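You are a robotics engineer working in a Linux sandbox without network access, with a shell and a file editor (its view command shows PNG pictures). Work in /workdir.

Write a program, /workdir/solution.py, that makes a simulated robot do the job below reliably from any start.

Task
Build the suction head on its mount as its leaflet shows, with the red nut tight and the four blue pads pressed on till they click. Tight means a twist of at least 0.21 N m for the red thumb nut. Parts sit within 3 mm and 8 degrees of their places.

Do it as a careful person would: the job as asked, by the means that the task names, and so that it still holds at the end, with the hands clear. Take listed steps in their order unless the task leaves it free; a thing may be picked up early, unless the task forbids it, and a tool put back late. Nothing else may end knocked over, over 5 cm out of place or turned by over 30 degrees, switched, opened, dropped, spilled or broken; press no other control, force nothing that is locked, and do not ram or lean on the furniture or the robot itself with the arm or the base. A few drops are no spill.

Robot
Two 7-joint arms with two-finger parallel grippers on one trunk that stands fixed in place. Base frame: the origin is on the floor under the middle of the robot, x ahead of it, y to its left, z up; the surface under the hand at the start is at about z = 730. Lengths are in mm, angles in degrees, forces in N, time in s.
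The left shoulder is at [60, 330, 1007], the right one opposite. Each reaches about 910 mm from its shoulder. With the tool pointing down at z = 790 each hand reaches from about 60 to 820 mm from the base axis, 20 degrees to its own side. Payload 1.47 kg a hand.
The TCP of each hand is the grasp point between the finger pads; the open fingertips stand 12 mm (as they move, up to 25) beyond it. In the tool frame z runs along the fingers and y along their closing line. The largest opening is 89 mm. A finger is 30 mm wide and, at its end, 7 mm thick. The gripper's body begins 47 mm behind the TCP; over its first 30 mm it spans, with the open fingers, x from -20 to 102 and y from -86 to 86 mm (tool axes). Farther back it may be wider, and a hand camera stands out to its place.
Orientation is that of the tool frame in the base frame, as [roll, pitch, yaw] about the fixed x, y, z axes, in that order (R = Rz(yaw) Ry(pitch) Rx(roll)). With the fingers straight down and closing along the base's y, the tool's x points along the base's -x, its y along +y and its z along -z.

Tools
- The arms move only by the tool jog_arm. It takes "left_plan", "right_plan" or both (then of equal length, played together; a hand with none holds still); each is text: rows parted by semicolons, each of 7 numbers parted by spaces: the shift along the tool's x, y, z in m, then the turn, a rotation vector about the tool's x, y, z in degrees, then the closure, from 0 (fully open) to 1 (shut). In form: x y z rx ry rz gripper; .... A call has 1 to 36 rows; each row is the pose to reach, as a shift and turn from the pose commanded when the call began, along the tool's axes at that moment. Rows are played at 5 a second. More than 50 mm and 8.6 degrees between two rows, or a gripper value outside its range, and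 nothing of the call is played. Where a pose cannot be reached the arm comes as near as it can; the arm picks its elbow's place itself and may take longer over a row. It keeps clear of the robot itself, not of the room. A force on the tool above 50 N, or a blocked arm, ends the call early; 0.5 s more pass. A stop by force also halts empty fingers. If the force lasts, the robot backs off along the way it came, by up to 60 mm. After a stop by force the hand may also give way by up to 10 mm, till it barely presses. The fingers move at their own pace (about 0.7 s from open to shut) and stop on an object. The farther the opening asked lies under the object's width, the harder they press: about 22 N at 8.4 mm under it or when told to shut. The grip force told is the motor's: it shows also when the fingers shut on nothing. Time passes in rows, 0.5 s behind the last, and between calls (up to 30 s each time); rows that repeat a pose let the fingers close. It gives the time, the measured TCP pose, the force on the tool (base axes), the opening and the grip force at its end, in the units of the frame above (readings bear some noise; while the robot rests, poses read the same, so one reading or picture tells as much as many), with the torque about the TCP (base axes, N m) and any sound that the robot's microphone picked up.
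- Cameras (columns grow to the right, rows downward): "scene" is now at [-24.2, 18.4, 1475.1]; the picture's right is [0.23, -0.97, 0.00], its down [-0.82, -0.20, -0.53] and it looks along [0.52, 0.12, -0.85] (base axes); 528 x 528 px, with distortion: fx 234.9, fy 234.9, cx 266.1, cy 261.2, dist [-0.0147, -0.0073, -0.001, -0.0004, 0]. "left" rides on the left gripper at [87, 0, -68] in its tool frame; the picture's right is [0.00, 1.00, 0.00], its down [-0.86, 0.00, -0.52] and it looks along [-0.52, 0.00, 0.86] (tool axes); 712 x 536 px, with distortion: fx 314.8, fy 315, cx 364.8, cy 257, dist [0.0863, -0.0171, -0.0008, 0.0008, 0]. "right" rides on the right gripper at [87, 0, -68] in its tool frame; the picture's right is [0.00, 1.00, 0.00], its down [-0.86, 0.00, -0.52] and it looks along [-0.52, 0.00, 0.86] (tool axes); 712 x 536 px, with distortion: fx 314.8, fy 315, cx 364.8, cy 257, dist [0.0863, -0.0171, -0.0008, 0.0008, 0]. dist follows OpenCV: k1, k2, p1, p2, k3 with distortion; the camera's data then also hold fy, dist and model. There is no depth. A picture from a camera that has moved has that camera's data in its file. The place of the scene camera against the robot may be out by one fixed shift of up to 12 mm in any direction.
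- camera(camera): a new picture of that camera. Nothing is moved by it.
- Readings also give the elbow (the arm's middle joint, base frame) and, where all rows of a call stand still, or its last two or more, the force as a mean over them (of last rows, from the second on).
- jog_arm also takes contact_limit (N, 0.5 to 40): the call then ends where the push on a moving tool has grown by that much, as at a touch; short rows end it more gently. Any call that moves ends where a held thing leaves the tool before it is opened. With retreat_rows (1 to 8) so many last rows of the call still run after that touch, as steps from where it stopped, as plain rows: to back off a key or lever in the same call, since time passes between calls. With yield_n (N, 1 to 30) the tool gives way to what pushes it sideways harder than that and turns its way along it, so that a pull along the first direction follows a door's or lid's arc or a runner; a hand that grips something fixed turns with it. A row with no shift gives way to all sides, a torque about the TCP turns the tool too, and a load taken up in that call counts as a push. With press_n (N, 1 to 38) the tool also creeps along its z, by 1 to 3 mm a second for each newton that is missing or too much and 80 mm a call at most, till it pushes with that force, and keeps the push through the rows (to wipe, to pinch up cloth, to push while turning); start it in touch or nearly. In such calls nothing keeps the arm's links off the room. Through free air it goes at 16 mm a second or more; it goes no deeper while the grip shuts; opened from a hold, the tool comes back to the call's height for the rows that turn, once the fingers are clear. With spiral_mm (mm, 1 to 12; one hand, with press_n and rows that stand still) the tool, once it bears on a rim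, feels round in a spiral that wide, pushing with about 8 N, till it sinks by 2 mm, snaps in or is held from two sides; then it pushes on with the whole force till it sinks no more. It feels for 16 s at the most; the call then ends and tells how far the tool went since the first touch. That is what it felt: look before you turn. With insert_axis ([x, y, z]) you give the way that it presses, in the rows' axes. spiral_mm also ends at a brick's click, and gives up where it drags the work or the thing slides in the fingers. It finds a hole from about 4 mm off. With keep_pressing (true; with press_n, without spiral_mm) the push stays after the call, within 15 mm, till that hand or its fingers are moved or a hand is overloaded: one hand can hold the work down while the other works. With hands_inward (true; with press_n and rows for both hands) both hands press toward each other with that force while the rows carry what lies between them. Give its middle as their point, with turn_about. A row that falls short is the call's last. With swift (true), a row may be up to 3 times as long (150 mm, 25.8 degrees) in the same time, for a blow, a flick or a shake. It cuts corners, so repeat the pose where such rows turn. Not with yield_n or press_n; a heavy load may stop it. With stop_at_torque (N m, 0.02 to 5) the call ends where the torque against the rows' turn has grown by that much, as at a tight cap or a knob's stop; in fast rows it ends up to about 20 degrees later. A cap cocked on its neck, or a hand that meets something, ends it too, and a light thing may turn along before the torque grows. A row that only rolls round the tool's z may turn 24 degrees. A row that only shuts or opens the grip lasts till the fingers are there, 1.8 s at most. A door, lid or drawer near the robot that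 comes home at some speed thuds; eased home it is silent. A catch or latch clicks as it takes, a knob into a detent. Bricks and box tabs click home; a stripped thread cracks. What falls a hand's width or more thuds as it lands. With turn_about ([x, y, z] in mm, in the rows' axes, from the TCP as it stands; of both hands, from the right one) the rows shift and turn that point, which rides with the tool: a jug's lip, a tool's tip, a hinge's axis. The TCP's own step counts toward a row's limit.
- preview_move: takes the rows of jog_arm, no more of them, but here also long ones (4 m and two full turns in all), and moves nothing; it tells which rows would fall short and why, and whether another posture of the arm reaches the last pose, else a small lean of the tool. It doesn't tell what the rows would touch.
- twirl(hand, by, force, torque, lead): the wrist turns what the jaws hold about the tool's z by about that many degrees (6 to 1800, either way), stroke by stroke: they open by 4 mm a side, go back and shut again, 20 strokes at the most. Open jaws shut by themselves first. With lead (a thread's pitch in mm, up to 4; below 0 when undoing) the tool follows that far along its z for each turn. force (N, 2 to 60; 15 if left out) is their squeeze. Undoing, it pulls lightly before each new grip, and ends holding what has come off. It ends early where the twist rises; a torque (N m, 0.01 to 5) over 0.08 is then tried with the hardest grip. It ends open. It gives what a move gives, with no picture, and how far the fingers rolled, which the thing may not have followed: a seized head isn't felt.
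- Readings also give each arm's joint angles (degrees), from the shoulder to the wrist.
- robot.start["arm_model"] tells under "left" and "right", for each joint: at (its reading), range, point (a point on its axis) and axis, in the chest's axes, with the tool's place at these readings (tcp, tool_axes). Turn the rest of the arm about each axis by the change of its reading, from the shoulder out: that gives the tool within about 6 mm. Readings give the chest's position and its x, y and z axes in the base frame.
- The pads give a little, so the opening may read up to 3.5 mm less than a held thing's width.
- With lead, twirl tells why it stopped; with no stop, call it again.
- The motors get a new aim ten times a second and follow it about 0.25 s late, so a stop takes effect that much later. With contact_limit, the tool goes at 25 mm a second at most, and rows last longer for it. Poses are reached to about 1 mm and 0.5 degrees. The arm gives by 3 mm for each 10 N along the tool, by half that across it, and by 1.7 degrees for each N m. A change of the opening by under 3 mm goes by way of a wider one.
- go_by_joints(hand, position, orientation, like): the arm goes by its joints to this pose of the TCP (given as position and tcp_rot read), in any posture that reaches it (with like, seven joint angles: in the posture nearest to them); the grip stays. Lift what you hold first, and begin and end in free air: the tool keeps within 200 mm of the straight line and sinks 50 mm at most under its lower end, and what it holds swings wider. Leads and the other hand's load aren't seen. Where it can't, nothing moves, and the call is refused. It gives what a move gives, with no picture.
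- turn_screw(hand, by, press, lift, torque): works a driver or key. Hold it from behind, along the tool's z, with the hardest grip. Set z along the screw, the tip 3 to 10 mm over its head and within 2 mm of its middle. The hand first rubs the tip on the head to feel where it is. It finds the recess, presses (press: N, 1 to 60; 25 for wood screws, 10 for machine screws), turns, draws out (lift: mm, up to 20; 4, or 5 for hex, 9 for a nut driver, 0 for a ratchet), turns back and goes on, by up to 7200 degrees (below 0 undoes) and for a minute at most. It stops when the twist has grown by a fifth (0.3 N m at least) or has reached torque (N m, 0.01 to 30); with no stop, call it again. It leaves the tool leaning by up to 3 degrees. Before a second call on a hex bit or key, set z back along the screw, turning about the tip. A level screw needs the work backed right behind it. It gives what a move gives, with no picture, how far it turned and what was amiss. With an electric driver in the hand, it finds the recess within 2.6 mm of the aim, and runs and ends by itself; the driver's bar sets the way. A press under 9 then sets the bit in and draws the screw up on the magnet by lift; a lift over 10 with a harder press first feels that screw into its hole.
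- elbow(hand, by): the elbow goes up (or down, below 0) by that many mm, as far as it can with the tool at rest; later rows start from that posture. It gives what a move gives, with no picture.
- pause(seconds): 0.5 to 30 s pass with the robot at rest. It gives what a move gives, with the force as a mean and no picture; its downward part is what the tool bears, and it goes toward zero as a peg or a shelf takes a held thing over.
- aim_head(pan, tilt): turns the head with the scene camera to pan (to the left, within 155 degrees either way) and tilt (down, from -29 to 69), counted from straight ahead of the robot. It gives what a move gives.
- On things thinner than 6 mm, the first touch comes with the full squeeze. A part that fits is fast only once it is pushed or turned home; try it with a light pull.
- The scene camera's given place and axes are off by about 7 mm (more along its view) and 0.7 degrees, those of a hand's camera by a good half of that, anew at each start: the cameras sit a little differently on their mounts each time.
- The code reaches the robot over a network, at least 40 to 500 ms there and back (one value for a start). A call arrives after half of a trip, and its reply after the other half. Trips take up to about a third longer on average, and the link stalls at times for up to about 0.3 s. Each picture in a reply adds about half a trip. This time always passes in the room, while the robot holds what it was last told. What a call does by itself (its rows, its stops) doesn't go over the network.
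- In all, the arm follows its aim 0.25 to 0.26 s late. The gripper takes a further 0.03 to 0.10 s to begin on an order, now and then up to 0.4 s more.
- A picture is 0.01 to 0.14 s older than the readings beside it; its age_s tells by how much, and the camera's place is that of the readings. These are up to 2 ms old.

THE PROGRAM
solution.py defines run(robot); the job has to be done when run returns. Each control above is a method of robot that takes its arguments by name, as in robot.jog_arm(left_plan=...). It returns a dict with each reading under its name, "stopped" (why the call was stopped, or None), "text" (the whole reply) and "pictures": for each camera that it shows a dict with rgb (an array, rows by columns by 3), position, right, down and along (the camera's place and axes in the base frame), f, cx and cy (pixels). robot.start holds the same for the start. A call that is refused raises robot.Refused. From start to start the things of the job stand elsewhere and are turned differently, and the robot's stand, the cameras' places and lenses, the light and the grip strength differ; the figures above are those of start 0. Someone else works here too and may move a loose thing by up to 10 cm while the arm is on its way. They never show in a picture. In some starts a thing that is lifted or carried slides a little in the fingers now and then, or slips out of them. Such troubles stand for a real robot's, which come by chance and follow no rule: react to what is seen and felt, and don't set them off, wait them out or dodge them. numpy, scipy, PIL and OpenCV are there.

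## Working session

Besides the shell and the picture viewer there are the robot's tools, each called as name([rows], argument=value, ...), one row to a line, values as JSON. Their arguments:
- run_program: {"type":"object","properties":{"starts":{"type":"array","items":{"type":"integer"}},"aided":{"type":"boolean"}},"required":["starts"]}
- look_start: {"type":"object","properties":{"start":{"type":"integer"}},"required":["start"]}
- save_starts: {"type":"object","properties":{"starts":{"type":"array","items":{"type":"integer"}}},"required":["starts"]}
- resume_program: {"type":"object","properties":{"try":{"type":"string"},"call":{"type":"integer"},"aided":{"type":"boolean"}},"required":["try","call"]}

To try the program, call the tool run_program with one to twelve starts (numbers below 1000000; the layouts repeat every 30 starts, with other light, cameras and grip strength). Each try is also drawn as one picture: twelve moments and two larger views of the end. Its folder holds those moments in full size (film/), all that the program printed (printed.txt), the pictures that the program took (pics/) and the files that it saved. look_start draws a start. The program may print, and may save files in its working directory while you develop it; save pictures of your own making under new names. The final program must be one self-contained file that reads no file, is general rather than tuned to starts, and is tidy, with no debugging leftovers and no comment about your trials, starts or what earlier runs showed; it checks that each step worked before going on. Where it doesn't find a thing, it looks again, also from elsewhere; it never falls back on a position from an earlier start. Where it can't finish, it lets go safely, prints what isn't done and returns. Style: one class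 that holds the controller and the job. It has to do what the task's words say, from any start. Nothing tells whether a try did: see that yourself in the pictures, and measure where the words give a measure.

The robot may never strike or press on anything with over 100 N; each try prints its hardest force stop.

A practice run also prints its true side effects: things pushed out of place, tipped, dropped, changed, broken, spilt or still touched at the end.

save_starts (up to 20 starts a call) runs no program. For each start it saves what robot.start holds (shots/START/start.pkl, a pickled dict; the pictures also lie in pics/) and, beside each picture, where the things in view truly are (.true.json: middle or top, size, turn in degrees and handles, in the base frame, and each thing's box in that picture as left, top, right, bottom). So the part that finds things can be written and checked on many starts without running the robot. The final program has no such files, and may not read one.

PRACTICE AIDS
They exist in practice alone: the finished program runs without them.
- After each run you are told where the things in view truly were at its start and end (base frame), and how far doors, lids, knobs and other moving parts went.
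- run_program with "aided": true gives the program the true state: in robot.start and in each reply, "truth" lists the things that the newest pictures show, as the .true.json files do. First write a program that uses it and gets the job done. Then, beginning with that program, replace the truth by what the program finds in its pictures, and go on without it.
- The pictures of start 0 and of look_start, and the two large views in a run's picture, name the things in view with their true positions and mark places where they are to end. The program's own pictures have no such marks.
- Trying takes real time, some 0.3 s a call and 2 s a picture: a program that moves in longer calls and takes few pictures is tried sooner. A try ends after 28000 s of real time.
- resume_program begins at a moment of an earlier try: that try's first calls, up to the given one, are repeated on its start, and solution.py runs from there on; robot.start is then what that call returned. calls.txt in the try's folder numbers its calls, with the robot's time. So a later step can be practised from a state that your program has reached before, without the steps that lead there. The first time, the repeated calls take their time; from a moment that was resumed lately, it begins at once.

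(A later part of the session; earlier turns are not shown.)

```bash
cd /workdir; sed -n 900,1220p solution.py
```

```text
    def wanted(self):
        """The kinds of the parts still to be built in, one entry a part."""
        return ORDER[len(self.built):]

    def missing(self, kind):
        """Whether fewer loose parts of a kind are known than are still needed."""
        return sum(part.kind == kind for part in self.parts) < self.wanted().count(kind)

    def others(self, part):
        """The parts that stand round a part."""
        return [other for other in self.parts + self.built if self.apart(other, part) > 10]

    def loose_parts(self, views):
        """The parts still to be built in that the views show lying about."""
        seat, loose = self.seated(len(self.built)), []
        for part in self.detect(views, sorted(set(self.wanted()))):
            fallen = self.lean(part) > 5
            if self.floor(part) == TABLE:
                about = 35 < self.apart(part, self.mount) < (350 if fallen and part.score < 0.8 else 520)
            else:
                about = self.apart(part, seat) > 8
            if about and not (fallen and any(self.apart(part, decoy) < 20 for decoy in self.decoys)):
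                loose.append(part)
        return loose

    def survey(self, sideways=0.0):
        """Looks over the bench with both hands, and lists the loose parts and the boards."""
        for hand in HANDS:
            self.rise(hand, TRAVEL + 40)
        self.overview = []
        for ahead, tilt in ((320, 17), (460, 17), (600, 24)):
            place = np.array([ahead + sideways / 2, 175 + sideways, TABLE + 280])
            self.move(*[self.goal(hand, place * [1, side, 1], sideways / 3 * side, tilt)
                        for hand, side in zip(HANDS, (1, -1))], opening=89, hold=2)
            self.overview += [self.look(hand) for hand in HANDS]
        if self.mount is None:
            self.leaflet = self.area = None
            self.mount = next(iter(self.detect(self.overview, ["mount"])), None)
            if self.mount is None:
                return
        self.leaflet = self.leaflet or self.find_leaflet(self.overview)
        self.parts, surplus = [], []
        for part in self.loose_parts(self.overview):
            (self.parts if self.missing(part.kind) and (sideways or not part.vague) else surplus).append(part)
        if not any(map(self.missing, self.wanted())) and all(self.lean(part) < 5 for part in self.parts):
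            self.decoys += surplus
        wood = []
        for view in self.overview:
            colours, valid, places = self.from_above(view, self.mount.place + UP * 8, 400, 4.0)
            mask = self.tinted("wood", cv2.cvtColor(colours / 255, cv2.COLOR_RGB2HSV))
            mask &= valid & (self.before_leaflet(places) > 10)
            wood.append(cv2.morphologyEx(mask.astype(np.uint8), cv2.MORPH_OPEN, np.ones((5, 5))))
        self.boards = places[::2, ::2][np.any(wood, axis=0)[::2, ::2]]

    def take_stock(self):
        """Surveys, from other places if need be, till the mount, the leaflet and all parts are found."""
        for sideways in (0.0, 70.0, -45.0):
            self.survey(sideways)
            if self.leaflet is not None and len(self.parts) == len(self.wanted()):
                break
        if self.mount is None:
            raise Setback("the mount was not found")
        if self.area is None:
            self.area = cv2.convexHull(np.array([part.place[:2] for part in [self.mount, *self.parts]], np.float32))

    def calibrate(self, hand):
        """Finds how the camera truly sits on the hand, from views all round the mount."""
        views = [view for view in self.overview if view.hand == hand]
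        bearing = self.bearing(hand, self.mount.place)
        for wrist, tilt in ((-115, 0), (-55, 32), (0, -8), (55, 32), (115, 0)):
            axes = tool_axes(bearing + wrist, tilt)
            sight = axes @ [-0.42, 0, 0.91]
            lens = axes @ self.cameras[hand].place
            place = self.mount.place - lens + sight * (TRAVEL - 15 + lens[2] - TABLE) / sight[2]
            goal = self.within_reach(hand, place, bearing + wrist, tilt)
            if not self.is_blocked(goal):
                self.travel(goal)
                views.append(self.look(hand))
        mount = Record(kind="mount", place=self.mount.place.copy(), axes=self.mount.axes)
        parts = [mount] + [part for part in self.parts if part.axes[2, 2] > 0.99]
        spreads = [(8, 8, 5 if part.kind in RESTS else 0.15, 0.01, 0.01, 0.01 if part.kind in TINTS else 4)
                   for part in parts]
        self.fit(parts, views, spreads, (14, 12, 10, 8, 6, 4, 3, 2, 2), calibrate=hand)
        if mount.score < 0.6 or np.median([part.score for part in parts if part.shown]) < 0.65:
            self.cameras[hand].error, self.mount = np.zeros(7), next(iter(self.mounts.values()), None)
            raise Setback(f"the {hand} camera could not be calibrated")
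        self.mount = self.mounts[hand] = mount

    def prepare(self):
        """Takes stock, and calibrates both cameras while the mount is still bare."""
        self.take_stock()
        for hand in sorted(HANDS, key=lambda hand: -np.linalg.norm(SHOULDERS[hand] - self.mount.place)):
            if hand not in self.mounts:
                self.calibrate(hand)

    def confirm(self, part, hand, yaw):
        """Takes a close look at a part; tells whether it and its neighbours are still as they were listed."""
        if self.apart(part, self.mount) < SHADOW and "cross" not in self.wanted():
            bearing = self.bearing(hand, part.place)
            yaw = bearing + np.clip(wrap(heading(part.place - self.mount.place) - bearing), -120, 120)
        self.travel(self.within_reach(hand, np.r_[self.middle(part)[:2], TRAVEL], yaw, 0), opening=self.span(part) + 18)
        found = [new for new in self.loose_parts([self.look(hand)]) if not new.vague or self.lean(part) > 5]
        unseen, strays, unchanged = list(self.parts), [], False
        for new in found:
            old = next((old for old in unseen if old.kind == new.kind and self.apart(old, new) < 15), None)
            if old is None:
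                strays.append(new)
                continue
            unseen = [other for other in unseen if other is not old]
            if old is part:
                unchanged = self.apart(old, new) < 12 and abs(old.axes[2, 2] - new.axes[2, 2]) < 0.3
                old.place, old.axes = new.place, old.axes if hasattr(part, "skew") and unchanged else new.axes
        gone = [part] if any(old is part for old in unseen) else []
        for new in (new for new in strays if new.score > 0.75):
            alike = [old for old in unseen if old.kind == new.kind and self.apart(old, new) < 130]
            if self.missing(new.kind):
                self.parts.append(new)
            elif alike:
                gone.append(min(alike, key=lambda old: (old is not part, self.apart(old, new))))
                self.parts.append(new)
                unchanged = False
        self.parts = [old for old in self.parts if not any(old is other for other in gone)]
        return unchanged

    # ------------------------------------------------------------------ handling parts

    def pick(self, part, goal):
        """Grips a part and lifts it; tells whether it is held."""
        hand, width, now = goal.hand, self.span(part), self.pose(goal.hand)
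        back = -goal.axes[:, 2] if self.lowest(part) < TABLE + 5 else UP  # off a peg it has to go straight up
        entry = self.goal(hand, goal.place + ENTRY * back, goal.yaw, goal.tilt)
        if angle_between(now, goal) > 5 or np.linalg.norm((now.place - entry.place)[:2]) > 8:
            above = self.goal(hand, entry.place, goal.yaw, goal.tilt, height=max(TRAVEL, entry.place[2]))
            self.travel(above, opening=width + 18)
        self.retreat = None if self.move(entry, step=5, opening=width + 18, hold=0, limit=6) else entry
        if not self.retreat or not self.settle(goal, within=0.8) or self.move(goal, step=4, limit=6):
            self.blocked.append(goal)
            raise Setback(f"the fingers met something on the way to the {part.kind}")
        reading = self.grip(hand, 0)
        if part.kind == "coupling" and self.lean(part) <= 20 and width - 3 < reading < 1.5 * width + 1:
            # Fingers that rest on the square's corners stand wider than on its flats.
            skew = np.degrees(np.arcsin(min(reading / width / np.sqrt(2), 1))) - 45 if reading > width + 0.7 else 0
            before = getattr(part, "skew", 90.0)
            part.skew = np.copysign(skew, before if skew < abs(before) else -before)
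            part.axes = turn("z", goal.yaw + part.skew)
            if skew:
                self.grip(hand, width + 18)
                self.back_out()
                return False
        if abs(reading - width) > (3 if self.lean(part) <= 20 else 0.62 * width):
            raise Setback(f"the fingers did not close on the {part.kind}")
        self.held = self.hold(part, self.pose(hand), reading)
        self.parts = [other for other in self.parts if other is not part]
        self.back_out()
        return True

    def back_out(self):
        """Takes the hand back along its fingers, to where it can rise freely."""
        entry, self.retreat = self.retreat, None
        if entry:
            self.move(entry, step=10, hold=0)

    def carried(self):
        """The held part, where it now is."""
        held, now = self.held, self.pose(self.held.hand)
        return Record(kind=held.kind, place=now.place + now.axes @ held.offset, axes=now.axes @ held.axes)

    def check_hold(self):
        """Measures how the part sits in the fingers, and gives the picture."""
        view, now, fits = self.look(self.held.hand), self.pose(self.held.hand), []
        for ahead, down, pivot in ((0, 0, 0), (0, 6, 0), (6, 0, 0), (-6, 0, 0), (0, 0, 14), (0, 0, -14), (0, 12, 0)):
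            part, swing = self.carried(), Rotation.from_rotvec(now.axes[:, 1] * np.radians(pivot)).as_matrix()
            pinch = now.place + now.axes[:, 2] * (fingertip(self.held.width) - GRIPS[part.kind][2])
            part.place = pinch + swing @ (part.place - pinch) + now.axes @ [ahead, 0, down]
            part.axes = swing @ part.axes
            spread = (3, 1, 3, 0.3, 2, 2 if part.kind == "cross" else 0.01)
            self.fit([part], [view], [spread], (16, 12, 8, 6, 4, 3, 2, 2), now.axes)
            fits.append(part)
            if part.score > 0.75:
                break
        part = max(fits, key=lambda part: part.score + 0.08 * (part is fits[0]))
        if part.score > 0.5:
            if part.kind == "nut":
                self.turn_over(view, part)
            self.held.offset, self.held.axes = (part.place - now.place) @ now.axes, now.axes.T @ part.axes
        return view

    def release(self):
        """Lets go of the held part and lifts the hand clear of it."""
        self.ease(self.held.hand)
        held, self.held = self.held, None
        self.grip(held.hand, held.width + 15)
        self.rise(held.hand, self.pose(held.hand).place[2] + 25, step=10)

    def free_spots(self, near):
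        """Bare places on the bench from which a part can be built in later, nearest first."""
        room = 0
        for view in self.overview:
            colours, valid, places = self.from_above(view, self.mount.place, 400, 2.5)
            bare = valid & (cv2.Canny(cv2.medianBlur(colours.astype(np.uint8), 5), 60, 90) == 0)
            room = np.maximum(room, 2.5 * cv2.distanceTransform(bare.astype(np.uint8), cv2.DIST_L2, 5))
        radius = 68 if self.held.kind == "cross" else max(r for r, _ in PROFILES[self.held.kind])
        spots = places[::6, ::6][room[::6, ::6] > radius + 10] * [1, 1, 0] + UP * TABLE
        columns = self.columns(self.parts)
        gaps = (np.linalg.norm(spots[:, None, :2] - columns[:, :2], axis=2) - columns[:, 2]).min(axis=1) - radius
        ranked, builders = [], self.builders()
        for spot, gap in zip(spots, gaps):
            inside = cv2.pointPolygonTest(self.area, tuple(spot[:2]), True)
            distance = np.linalg.norm((spot - self.mount.place)[:2])
            stretch = min(self.stretch(hand, spot + UP * (TRAVEL - TABLE), tool_axes(0, 0)) for hand in builders)
            if gap > 12 and inside > -15 and distance > 135 and stretch < 605:
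                shortfalls = [45 - gap, 130 - self.before_leaflet(spot), 170 - distance, stretch - 520, 20 - inside]
                cramped = np.maximum(shortfalls, 0) @ [5, 4, 2, 2, 2]
                ranked.append((np.linalg.norm((spot - near)[:2]) + cramped, spot))
        return [spot for _, spot in sorted(ranked, key=lambda pair: pair[0])]

    def set_down(self):
        """Puts the held part on a bare place, as near to upright as the wrist allows."""
        held, hand = self.held, self.held.hand
        self.rise(hand)
        self.check_hold()
        tilt = np.clip(self.upright_tilt(held), *TILTS)
        for spot in self.free_spots(self.pose(hand).place)[:60]:
            goals = []
            for yaw in range(0, 360, 15):
                axes = tool_axes(yaw, tilt)
                part = Record(kind=held.kind, place=axes @ held.offset, axes=axes @ held.axes)
                goals.append(self.goal(hand, spot - np.r_[self.middle(part)[:2], self.lowest(part)], yaw, tilt))
            goal = self.best_pose(goals, held.width, held.width + 15, self.parts + self.built)
            if goal:
                break
        else:
            goal = self.goal(hand, held.pose.place, held.pose.yaw, held.pose.tilt)
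        self.travel(self.goal(hand, goal.place, goal.yaw, goal.tilt, height=max(TRAVEL, goal.place[2] + 105)))
        self.move(self.goal(hand, height=goal.place[2] + 35), hold=0)
        self.move(self.goal(hand, height=goal.place[2] + 5), step=5, limit=5)
        self.move(self.goal(hand, height=goal.place[2] - 4), step=2, limit=3)
        part = self.carried()
        if self.lean(part) < 30 or self.lean(part) > 150 and part.kind in REVERSIBLE:
            part.place, part.axes = np.r_[self.middle(part)[:2], TABLE], turn("z", heading(part.axes[:, 0]))
        self.parts.append(part)
        self.release()
        self.unwind(hand)
        return part

    def fetch(self, part, aside=False, seen_by=None):
        """Picks up this part, or its like, ready to be built in; or only moves it aside.

        A part that cannot go straight onto the mount from where it lies is first set down anew.
        """
        kind, doubted = part.kind, None
        for _ in range(24):
            if not any(part is other for other in self.parts):
                if aside:
                    return
                part, seen_by = self.choose(kind), None
            direct = None if aside else self.plan_grasp(part, self.others(part), True)
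            goal = direct or self.plan_grasp(part, self.others(part), False)
            if goal is None and not aside and self.clear_round(part):
                continue
            goal = goal or self.plan_grasp(part, self.others(part), False, margin=-5)
            if goal is None:
                raise Setback(f"the {kind} cannot be gripped where it is")
            if goal.hand != seen_by and self.apart(part, self.mount) > 10:
                # A part that the close look misses is still taken if a new survey shows it at the same place.
                shown_again = (doubted is not None and doubted is not part and self.apart(part, doubted) < 6
                               and not getattr(part, "vague", False))
                seen_by = goal.hand if shown_again or self.confirm(part, goal.hand, goal.yaw) else None
                doubted = None if seen_by else part
            elif self.pick(part, goal):
                if direct:
                    return
                part, seen_by = self.set_down(), None
                if aside:
                    return
        raise Setback(f"the {kind} could not be picked up")

    def choose(self, kind):
        """The loose part of a kind that is best taken next."""
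        if self.missing(kind):
            self.take_stock()
        alike = [part for part in self.parts if part.kind == kind]
        alike.sort(key=lambda part: self.apart(part, self.mount))
        if not alike:
            raise Setback(f"no {kind} was found")
        near = [part for part in alike if self.apart(part, self.mount) < SHADOW]
        return next((part for parts, direct in ((near, False), (alike, True), (alike, False)) for part in parts
                     if self.plan_grasp(part, self.others(part), direct)), alike[0])

    def clear_round(self, part):
        """Moves aside a neighbour that keeps the fingers from a part; tells whether there was one."""
        if self.plan_grasp(part, self.built, False):
            for other in sorted(self.parts, key=lambda other: self.apart(other, part)):
                near = other is not part and self.apart(other, part) < 130
                if near and self.plan_grasp(other, self.others(other), False):
                    self.fetch(other, aside=True)
                    return True
        return False

    def make_way(self):
        """Moves aside the parts that the growing stack would put out of the fingers' reach."""
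        step, cross = len(self.built), ORDER.index("cross")
        for part in list(self.parts):
            if step <= cross and part.kind != ORDER[step] and self.apart(part, self.mount) < 170:
                own = len(ORDER) - 1 - ORDER[::-1].index(part.kind)
                stack = [self.seated(coming) for coming in range(own if step == cross else min(own, cross))]
                staying = [other for other in self.parts if other is not part and other.kind in ORDER[own:]]
                now = self.plan_grasp(part, self.others(part), False)
                later = self.plan_grasp(part, stack + staying, False, margin=4)
                if now and (later is None or abs(later.tilt) > max(abs(now.tilt), 8)):
                    self.fetch(part, aside=True)

    # ------------------------------------------------------------------ building

    def seated(self, step, hand=None):
        """The part of a step as it is to sit, by one hand's measure."""
        kind, height, _ = STEPS[step]
        base = self.mounts.get(hand, self.mount)
        place = base.place
        if kind == "pad":
            base = next((part for part in self.built if part.kind == "cross"), base)
```

```bash
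cd /workdir; sed -n 1220,1406p solution.py; cat dev/mk.py dev/dbg.py dev/rundbg.py dev/drop.py; cat /tmp/last.py /tmp/sub.py
```

```text
            base = next((part for part in self.built if part.kind == "cross"), base)
            place = base.place + base.axes @ NIPPLES[step - ORDER.index("pad")]
        return Record(kind=kind, place=np.r_[place[:2], TABLE + height], axes=base.axes)

    def hover(self, hand, yaw, tilt=0.0):
        """Goes to where the camera sees the whole stack."""
        height = TRAVEL + 30 * (len(self.built) >= ORDER.index("pad"))
        self.travel(self.within_reach(hand, np.r_[self.mount.place[:2], height], yaw, tilt))

    def insert(self, seat, feelers):
        """Lowers the held part onto its seat. Where it meets a rim, it tries the next shift and turn."""
        hand, slide = seat.hand, STEPS[len(self.built)][2]
        level = slide
        overhang = max(0.0, fingertip(self.held.width) - self.held.offset[2] - 2)  # the fingertips may land first
        for shift, twist in feelers:
            self.settle(self.goal(hand, seat.place + shift + UP * (level + 2), seat.yaw + twist, seat.tilt))
            level, before = self.pose(hand).place[2] - seat.place[2], np.inf
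            while level < before - 4:
                self.move(self.goal(hand, height=seat.place[2] - 5), step=3.0 if level > 30 else 1.6, limit=4)
                level, before = self.pose(hand).place[2] - seat.place[2], level
                if level < min(5.0, slide / 2) + overhang:
                    return True
                self.aims[hand].place = self.pose(hand).place + 0.12 * np.array(self.state[hand + "_contact_force"])
        self.move(self.goal(hand, height=seat.place[2] + slide + 8), step=4, hold=0)
        return False

    def put_on(self):
        """Takes the held part to its seat, and lets go of it there."""
        hand, kind = self.held.hand, self.held.kind
        seat = self.plan_seat(self.held) or self.aims[hand]
        for radius, count in ((0.0, 1), (1.0, 5), (2.0, 9)):
            self.hover(hand, seat.yaw, seat.tilt)
            view = self.check_hold()
            if kind == "pad":
                self.fit([self.built[ORDER.index("cross")]], [view], [(1, 1, 0.3, 0.2, 0.2, 4)])
            seat, self.clicked = self.plan_seat(self.held), False
            if seat is None:
                raise Setback(f"the {kind} cannot be put on as it is held")
            feelers = [(shift, 0.0) for shift in [np.zeros(3), *circle(radius, 0, count)]]
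            if kind in KEYED:
                feelers[1:1] = [(np.zeros(3), side * (3.0 + 2.5 * radius)) for side in (1, -1)]
            now = self.pose(hand)
            if np.linalg.norm((now.place - seat.place)[:2]) > 3 or abs(now.yaw - seat.yaw) > 10:
                self.move(self.goal(hand, seat.place, seat.yaw, seat.tilt, height=TRAVEL))
            if self.insert(seat, feelers):
                break
        else:
            raise Setback(f"the {kind} would not go onto its seat")
        if kind == "pad" and not self.clicked:
            self.move(self.goal(hand, self.pose(hand).place, height=seat.place[2] - 8), step=1.2, limit=8)
        self.placed = True
        self.release()

    def working_hand(self):
        """The hand that is nearest to the present seat, of those that reach it."""
        return min(self.builders(), key=lambda hand: np.linalg.norm(self.pose(hand).place - self.mount.place))

    def inspect(self):
        """The part of the present step as it is seen on its seat or on its way down to it, or None."""
        hand, slide = self.working_hand(), STEPS[len(self.built)][2]
        bearing = self.bearing(hand, self.mount.place)
        for wrist in (np.clip(self.aims[hand].yaw - bearing, -110, 110), 60, -60):
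            self.hover(hand, bearing + wrist)
            view, target, fits = self.look(hand), self.seated(len(self.built), hand), []
            for above in np.arange(0, slide + 4, 8.0):
                part = Record(kind=target.kind, place=target.place + UP * above, axes=target.axes)
                self.fit([part], [view], [(1, 1, 4, 0.01, 0.01, 3 if part.kind == "cross" else 0.01)])
                part.gap = part.place[2] - target.place[2]
                part.score -= 0.25 * (part.gap > 12)
                fits.append(part)
            part = max(fits, key=lambda part: part.score)
            if part.score > 0.45 and self.apart(part, target) < 3.5 + 0.2 * abs(part.gap) and part.gap > -4:
                return part
        return None

    def tighten(self):
        """Runs the nut down its thread; tells whether the wrist came to feel well over the twist asked for."""
        hand = self.working_hand()
        nut = self.seated(len(self.built), hand)
        goal = self.grasp(nut, hand, self.bearing(hand, nut.place), 0)
        height = goal.place[2] + THREAD / 2
        if np.linalg.norm((self.pose(hand).place - goal.place)[:2]) > 5:
            self.travel(self.goal(hand, goal.place, goal.yaw, 0, height=TRAVEL))
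        self.move(self.goal(hand, goal.place, goal.yaw, 0, height=height + 25), opening=GRIPS["nut"][0] + 16, hold=0)
        for torque in (0.3, 0.3, 0.3, 0.3, 0.26, 0.24):
            if not self.settle(self.goal(hand, goal.place, goal.yaw, 0, height=height), within=0.6):
                raise Setback("the fingers met something on the way to the nut")
            self.state = self.robot.twirl(hand=hand, by=1800, lead=PITCH, torque=torque)
            self.aims[hand], self.openings[hand] = self.pose(hand), self.state[hand + "_grip_width"]
            height = max(self.aims[hand].place[2], goal.place[2])
            if "torque asked" in self.state["text"]:
                return True
        return False

    def push_home(self):
        """Presses the pad on its nipple with the shut fingertips; tells whether it clicked."""
        hand = self.working_hand()
        top = self.seated(len(self.built), hand).place + UP * (PROFILES["pad"][-1][1] + fingertip(0))
        self.travel(self.goal(hand, top, self.bearing(hand, top), 0, height=TRAVEL), opening=0)
        self.settle(self.goal(hand, top + UP * 13), within=1.0)
        for force in (6, 12):
            if not self.clicked:
                self.move(self.goal(hand, top - UP * 12), step=1.5, limit=force)
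        self.ease(hand)
        self.rise(hand, step=10)
        return self.clicked

    def build_step(self):
        """Builds in the next part of the leaflet, and checks that it sits."""
        kind = ORDER[len(self.built)]
        if not self.placed:
            self.make_way()
            self.fetch(self.choose(kind))
            self.put_on()
        for _ in range(3):
            fast = self.tighten() if kind == "nut" else kind != "pad" or self.clicked or self.push_home()
            part = self.inspect()
            if part is None:
                self.take_stock()
                self.placed = self.missing(kind)
                if not self.placed:
                    break
            if fast and (part is None or part.gap < 4):
                self.built.append(self.seated(len(self.built)))
                self.placed = False
                return
            if part and part.gap >= 4 and not (kind in ("nut", "pad") and fast):
                self.parts, self.placed = [*self.parts, part], False
                self.fetch(part, seen_by=self.working_hand())
                self.put_on()
        raise Setback(f"the {kind} is not on its seat")

    def free_hands(self):
        """Lifts the hands clear of the work, and sets down what they hold."""
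        if self.held:
            self.rise(self.held.hand, step=10)
            self.unwind(self.held.hand)
            self.set_down()
        for hand in HANDS:
            if self.pose(hand).place[2] < TRAVEL - 10:
                self.grip(hand, max(self.openings[hand], self.state[hand + "_grip_width"] + 8))
                self.back_out()
                self.rise(hand, step=10)
            self.unwind(hand)

    def recover(self):
        """Finds out how things stand after a setback."""
        self.free_hands()
        if not (self.placed and self.inspect()):
            self.survey()
            self.clicked &= self.placed
            self.placed = self.missing(self.wanted()[0]) and (self.placed or self.inspect() is not None)

    def build(self):
        """Does the whole job, going on after setbacks, and says what is left undone."""
        setbacks, unsure = 0, False
        while self.wanted() and setbacks < PATIENCE:
            try:
                if len(self.mounts) < len(HANDS):
                    self.prepare()
                elif unsure:
                    self.recover()
                unsure = False
                self.build_step()
                setbacks = 0
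            except (Setback, self.robot.Refused) as trouble:
                setbacks, unsure = setbacks + 1, True
                self.say(f"Setback: {trouble}")
        for _ in range(3):
            try:
                self.free_hands()
                for hand in HANDS:
                    self.rise(hand)
                    self.move(self.parking(hand), hold=0)
                break
            except (Setback, self.robot.Refused) as trouble:
                self.say(f"Setback: {trouble}")
        self.say("Not done: " + ", ".join(self.wanted()) if self.wanted() else "The suction head is built.")

    @staticmethod
    def say(text):
        print(text)


def run(robot):
    Builder(robot).build()
import glob,sys
src=''.join(open(f).read() for f in sorted(glob.glob('/workdir/dev/src/*.py')))
for f in sys.argv[1:]: src+='\n\n'+open(f).read()
open('/workdir/solution.py','w').write(src); compile(src,'solution.py','exec'); print(len(src.split('\n')),'lines')
import pickle,time,traceback
np.set_printoptions(precision=2,suppress=True,linewidth=200)
LOG=open('log.txt','w')
def log(*a):
    print(*a,file=LOG,flush=True)
class Spy:
    LIMIT=1900
    def __init__(s,r):
        s.r=r; s.start=r.start; s.Refused=r.Refused; s.n=0; s.last=r.start; s.truth=r.start.get('truth')
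        if not all(h in (r.start.get('pictures') or {}) for h in HANDS):
            s.start=dict(r.start,pictures={h:r.camera(camera=h)['pictures'][h] for h in HANDS})
    def __getattr__(s,name):
        def call(**kw):
            if s.last['t']>s.LIMIT: raise RuntimeError('too long')
            s.n+=1; L=getattr(s.r,name)(**kw)
            if 'truth' in L: s.truth=L['truth']
            if name=='camera':
                pickle.dump({'pictures':{h:{k:v for k,v in p.items() if k!='rgb'} for h,p in L['pictures'].items()},'truth':L.get('truth'),'last':{k:v for k,v in s.last.items() if k not in('pictures','truth','text')},'err':{h:c.error.copy() for h,c in s.b.cameras.items()},'mem':{k:getattr(s.b,k) for k in ('parts','built','mount','leaflet','held','mounts','boards')},'cams':{h:vars(c).copy() for h,c in s.b.cameras.items()}},open(f'v{s.n:03d}.pkl','wb'))
                log(f'{s.n} camera',kw['camera']); return L
            if name=='preview_move': return L
            s.last=L
            hs=[h for h in HANDS if h+'_plan' in kw or kw.get('hand')==h]
            x=[l[:150] for l in L['text'].split('\n') if not l.startswith(('left_','right_','chest','head','t:')) and 'joints allow' not in l]
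            for h in hs:
                p=s.b.aims[h]
                log(f"{s.n} {name[:3]} {h[0]} t{L['t']} at",L[h+'_position'],'err',(np.array(L[h+'_position'])+UP*s.b.cameras[h].error[6]-p.place).round(1),f'y{p.yaw:.0f} t{p.tilt:.0f}','j7',L[h+'_joint angles'][6],'F',L[h+'_contact_force'],'w',L[h+'_grip_width'],*([f"lim{kw['contact_limit']}"] if 'contact_limit' in kw else []),*x)
            return L
        return call
def pp(p): return f"{p.kind} {p.place.round(2)} yaw {heading(p.axes[:,0]):.1f} lean {np.degrees(np.arccos(np.clip(p.axes[2,2],-1,1))):.1f} s{getattr(p,'score',-1):.2f}"
class Debug(Builder):
    def __init__(s,robot):
        s.lastfit=None; spy=Spy(robot); spy.b=s; super().__init__(spy)
    def tru(s,kind,near):
        T=s.robot.truth or []; T=T.get('things',[]) if isinstance(T,dict) else T
        name={'nut':'red thumb','filter':'white filter','seal':'orange seal','pad':'suction pad'}.get(kind,kind)
        T=sorted([t for t in T if name in t['name']],key=lambda t:np.linalg.norm(np.array(t['centre'])-near))[:1]
        return [(t['centre'],t['yaw'],t['tilt']) for t in T]
    def survey(s,*a):
        super().survey(*a); log('SURVEY',s.mount and pp(s.mount),s.leaflet and (s.leaflet.foot,heading(s.leaflet.away),s.leaflet.ends),len(s.boards)); [log('   ',pp(p),s.tru(p.kind,p.place)) for p in s.parts]
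    def calibrate(s,h):
        try: super().calibrate(h)
        finally: e=s.cameras[h].error; log('CALIB',h,e[:3],np.degrees(e[3:6]),e[6:],pp(s.mount))
    def confirm(s,part,hand,yaw):
        a=pp(part); r=super().confirm(part,hand,yaw); log('CONFIRM',r,a,'->',pp(part),s.tru(part.kind,part.place),len(s.parts)); return r
    def detect(s,views,kinds,*a):
        F=super().detect(views,kinds,*a)
        if len(views)==1: log('   seen',[f'{p.kind} {p.place[0]:.0f},{p.place[1]:.0f},{p.place[2]:.0f} {p.score:.2f}'+('' if p.axes[2,2]>.99 else f' up{p.axes[2,2]:.1f}') for p in F])
        return F
    def fit(s,parts,*a,**k):
        super().fit(parts,*a,**k); s.lastfit=max([parts[0]]+([s.lastfit] if s.lastfit else []),key=lambda p:p.score)
    def check_hold(s):
        s.lastfit=None; o=s.held.offset.copy(); v=super().check_hold(); c=s.carried()
        log('HOLD',s.held.kind,o,'->',s.held.offset,f'tilt {s.upright_tilt(s.held):.1f} score {s.lastfit.score:.2f}','mid',s.middle(c),s.tru(c.kind,c.place)); return v
    def inspect(s):
        s.lastfit=None; r=super().inspect(); t=s.seated(len(s.built)); log('INSPECT',r if r is None else round(r.gap,1),pp(s.lastfit),'want',t.place,s.tru(t.kind,t.place)); return r
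    def insert(s,seat,feelers):
        n=s.robot.n; r=super().insert(seat,feelers); log('INSERT',s.held.kind,r,'calls',s.robot.n-n,'rel',s.pose(seat.hand).place-seat.place,'clicked',s.clicked); return r
    def build_step(s):
        k=s.wanted()[0]; log('STEP',len(s.built),k,'t',s.state['t']); super().build_step()
    def set_down(s):
        p=super().set_down(); log('SETDOWN',pp(p)); return p
    def say(s,*a): log('##',f't{s.state["t"]:.0f} step{len(s.built)}',*a)
def run(robot):
    b=Debug(robot)
    try: b.build()
    except Exception: log('## CRASH',traceback.format_exc())
    print(''.join(l[:230]+('' if len(l)<=230 else '\n') for l in open('log.txt') if l.startswith('##') or l.startswith('  File') or 'Error' in l))
class Drop(Debug):
    dropped=-1; CH=0.5
    def put_on(s):
        n=len(s.built)
        if n>s.dropped:
            s.dropped=n; rng=np.random.default_rng(int(s.mount.place[0]*1000)+n)
            if (rng.random()<s.CH or n in (6,7)) and n not in (9,10):
                h=s.held.hand; s.rise(h); a=s.pose(h).place; b=np.r_[s.mount.place[:2],TRAVEL]; f=rng.uniform(0,0.9)
                s.travel(s.within_reach(h,a+f*(b-a),s.aims[h].yaw,np.clip(s.aims[h].tilt+rng.uniform(-25,25),-20,30),600))
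                held,s.held=s.held,None; at=s.pose(h).place
                s.move(s.within_reach(h,at+turn('z',rng.uniform(0,360))[:,0]*rng.uniform(20,70),s.aims[h].yaw,s.aims[h].tilt,610),step=20,opening=held.width+20)
                raise Setback(f'TEST dropped {held.kind} at {(at-s.mount.place).round()}')
        super().put_on()
    def survey(s,*a):
        super().survey(*a)
        T=s.robot.truth or []
def run(robot):
    global PATIENCE; PATIENCE=14; b=Drop(robot); Spy.LIMIT=2100
    try: b.build()
    except Exception: log('## CRASH',traceback.format_exc())
    print(''.join(l[:150]+('' if len(l)<=150 else '\n') for l in open('log.txt') if l.startswith('##') or l.startswith('  File') or 'Error' in l))
import glob,sys,cv2,numpy as np
ims=[]
for r in sorted(glob.glob(f'/workdir/runs/{sys.argv[1]}_*')):
    f=sorted(glob.glob(r+'/pics/*.png'),key=lambda p:int(p.split('/')[-1].split('_')[0]))[-1]
    im=cv2.imread(f)[110:430,190:540].copy(); cv2.putText(im,r[-3:],(5,20),0,.7,(0,255,255),2); ims.append(im)
ims+=[ims[0]*0]*(-len(ims)%4)
cv2.imwrite('/tmp/a.png',np.vstack([np.hstack(ims[i:i+4]) for i in range(0,len(ims),4)]))
def sub(f,a,b,n=1):
    s=open(f).read(); assert s.count(a)>=1,(f,a); open(f,'w').write(s.replace(a,b) if n==0 else s.replace(a,b,n))
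def meth(f,name,new):
    s=open(f).read(); i=s.index(f'    def {name}(')
    if s[:i].endswith('    @staticmethod\n'): i-=len('    @staticmethod\n')
    import re
    m=re.search(r'\n\n(?=    (def |@|# ---))',s[i+20:]); j=i+20+m.end() if m else len(s)
    open(f,'w').write(s[:i]+new.rstrip('\n')+('\n\n' if new else '')+s[j:])
P='/workdir/dev/src/'
H=P+'a_head.py'; I=P+'a_init.py'; B=P+'b_see.py'; C=P+'c_find.py'; D=P+'d_move.py'; J=P+'e_job.py'; F=P+'f_build.py'
```

```bash
cd /workdir; cp solution.py /tmp/solution_030_clean.py; python3 dev/mk.py dev/dbg.py dev/rundbg.py
```

```text
1473 lines
```

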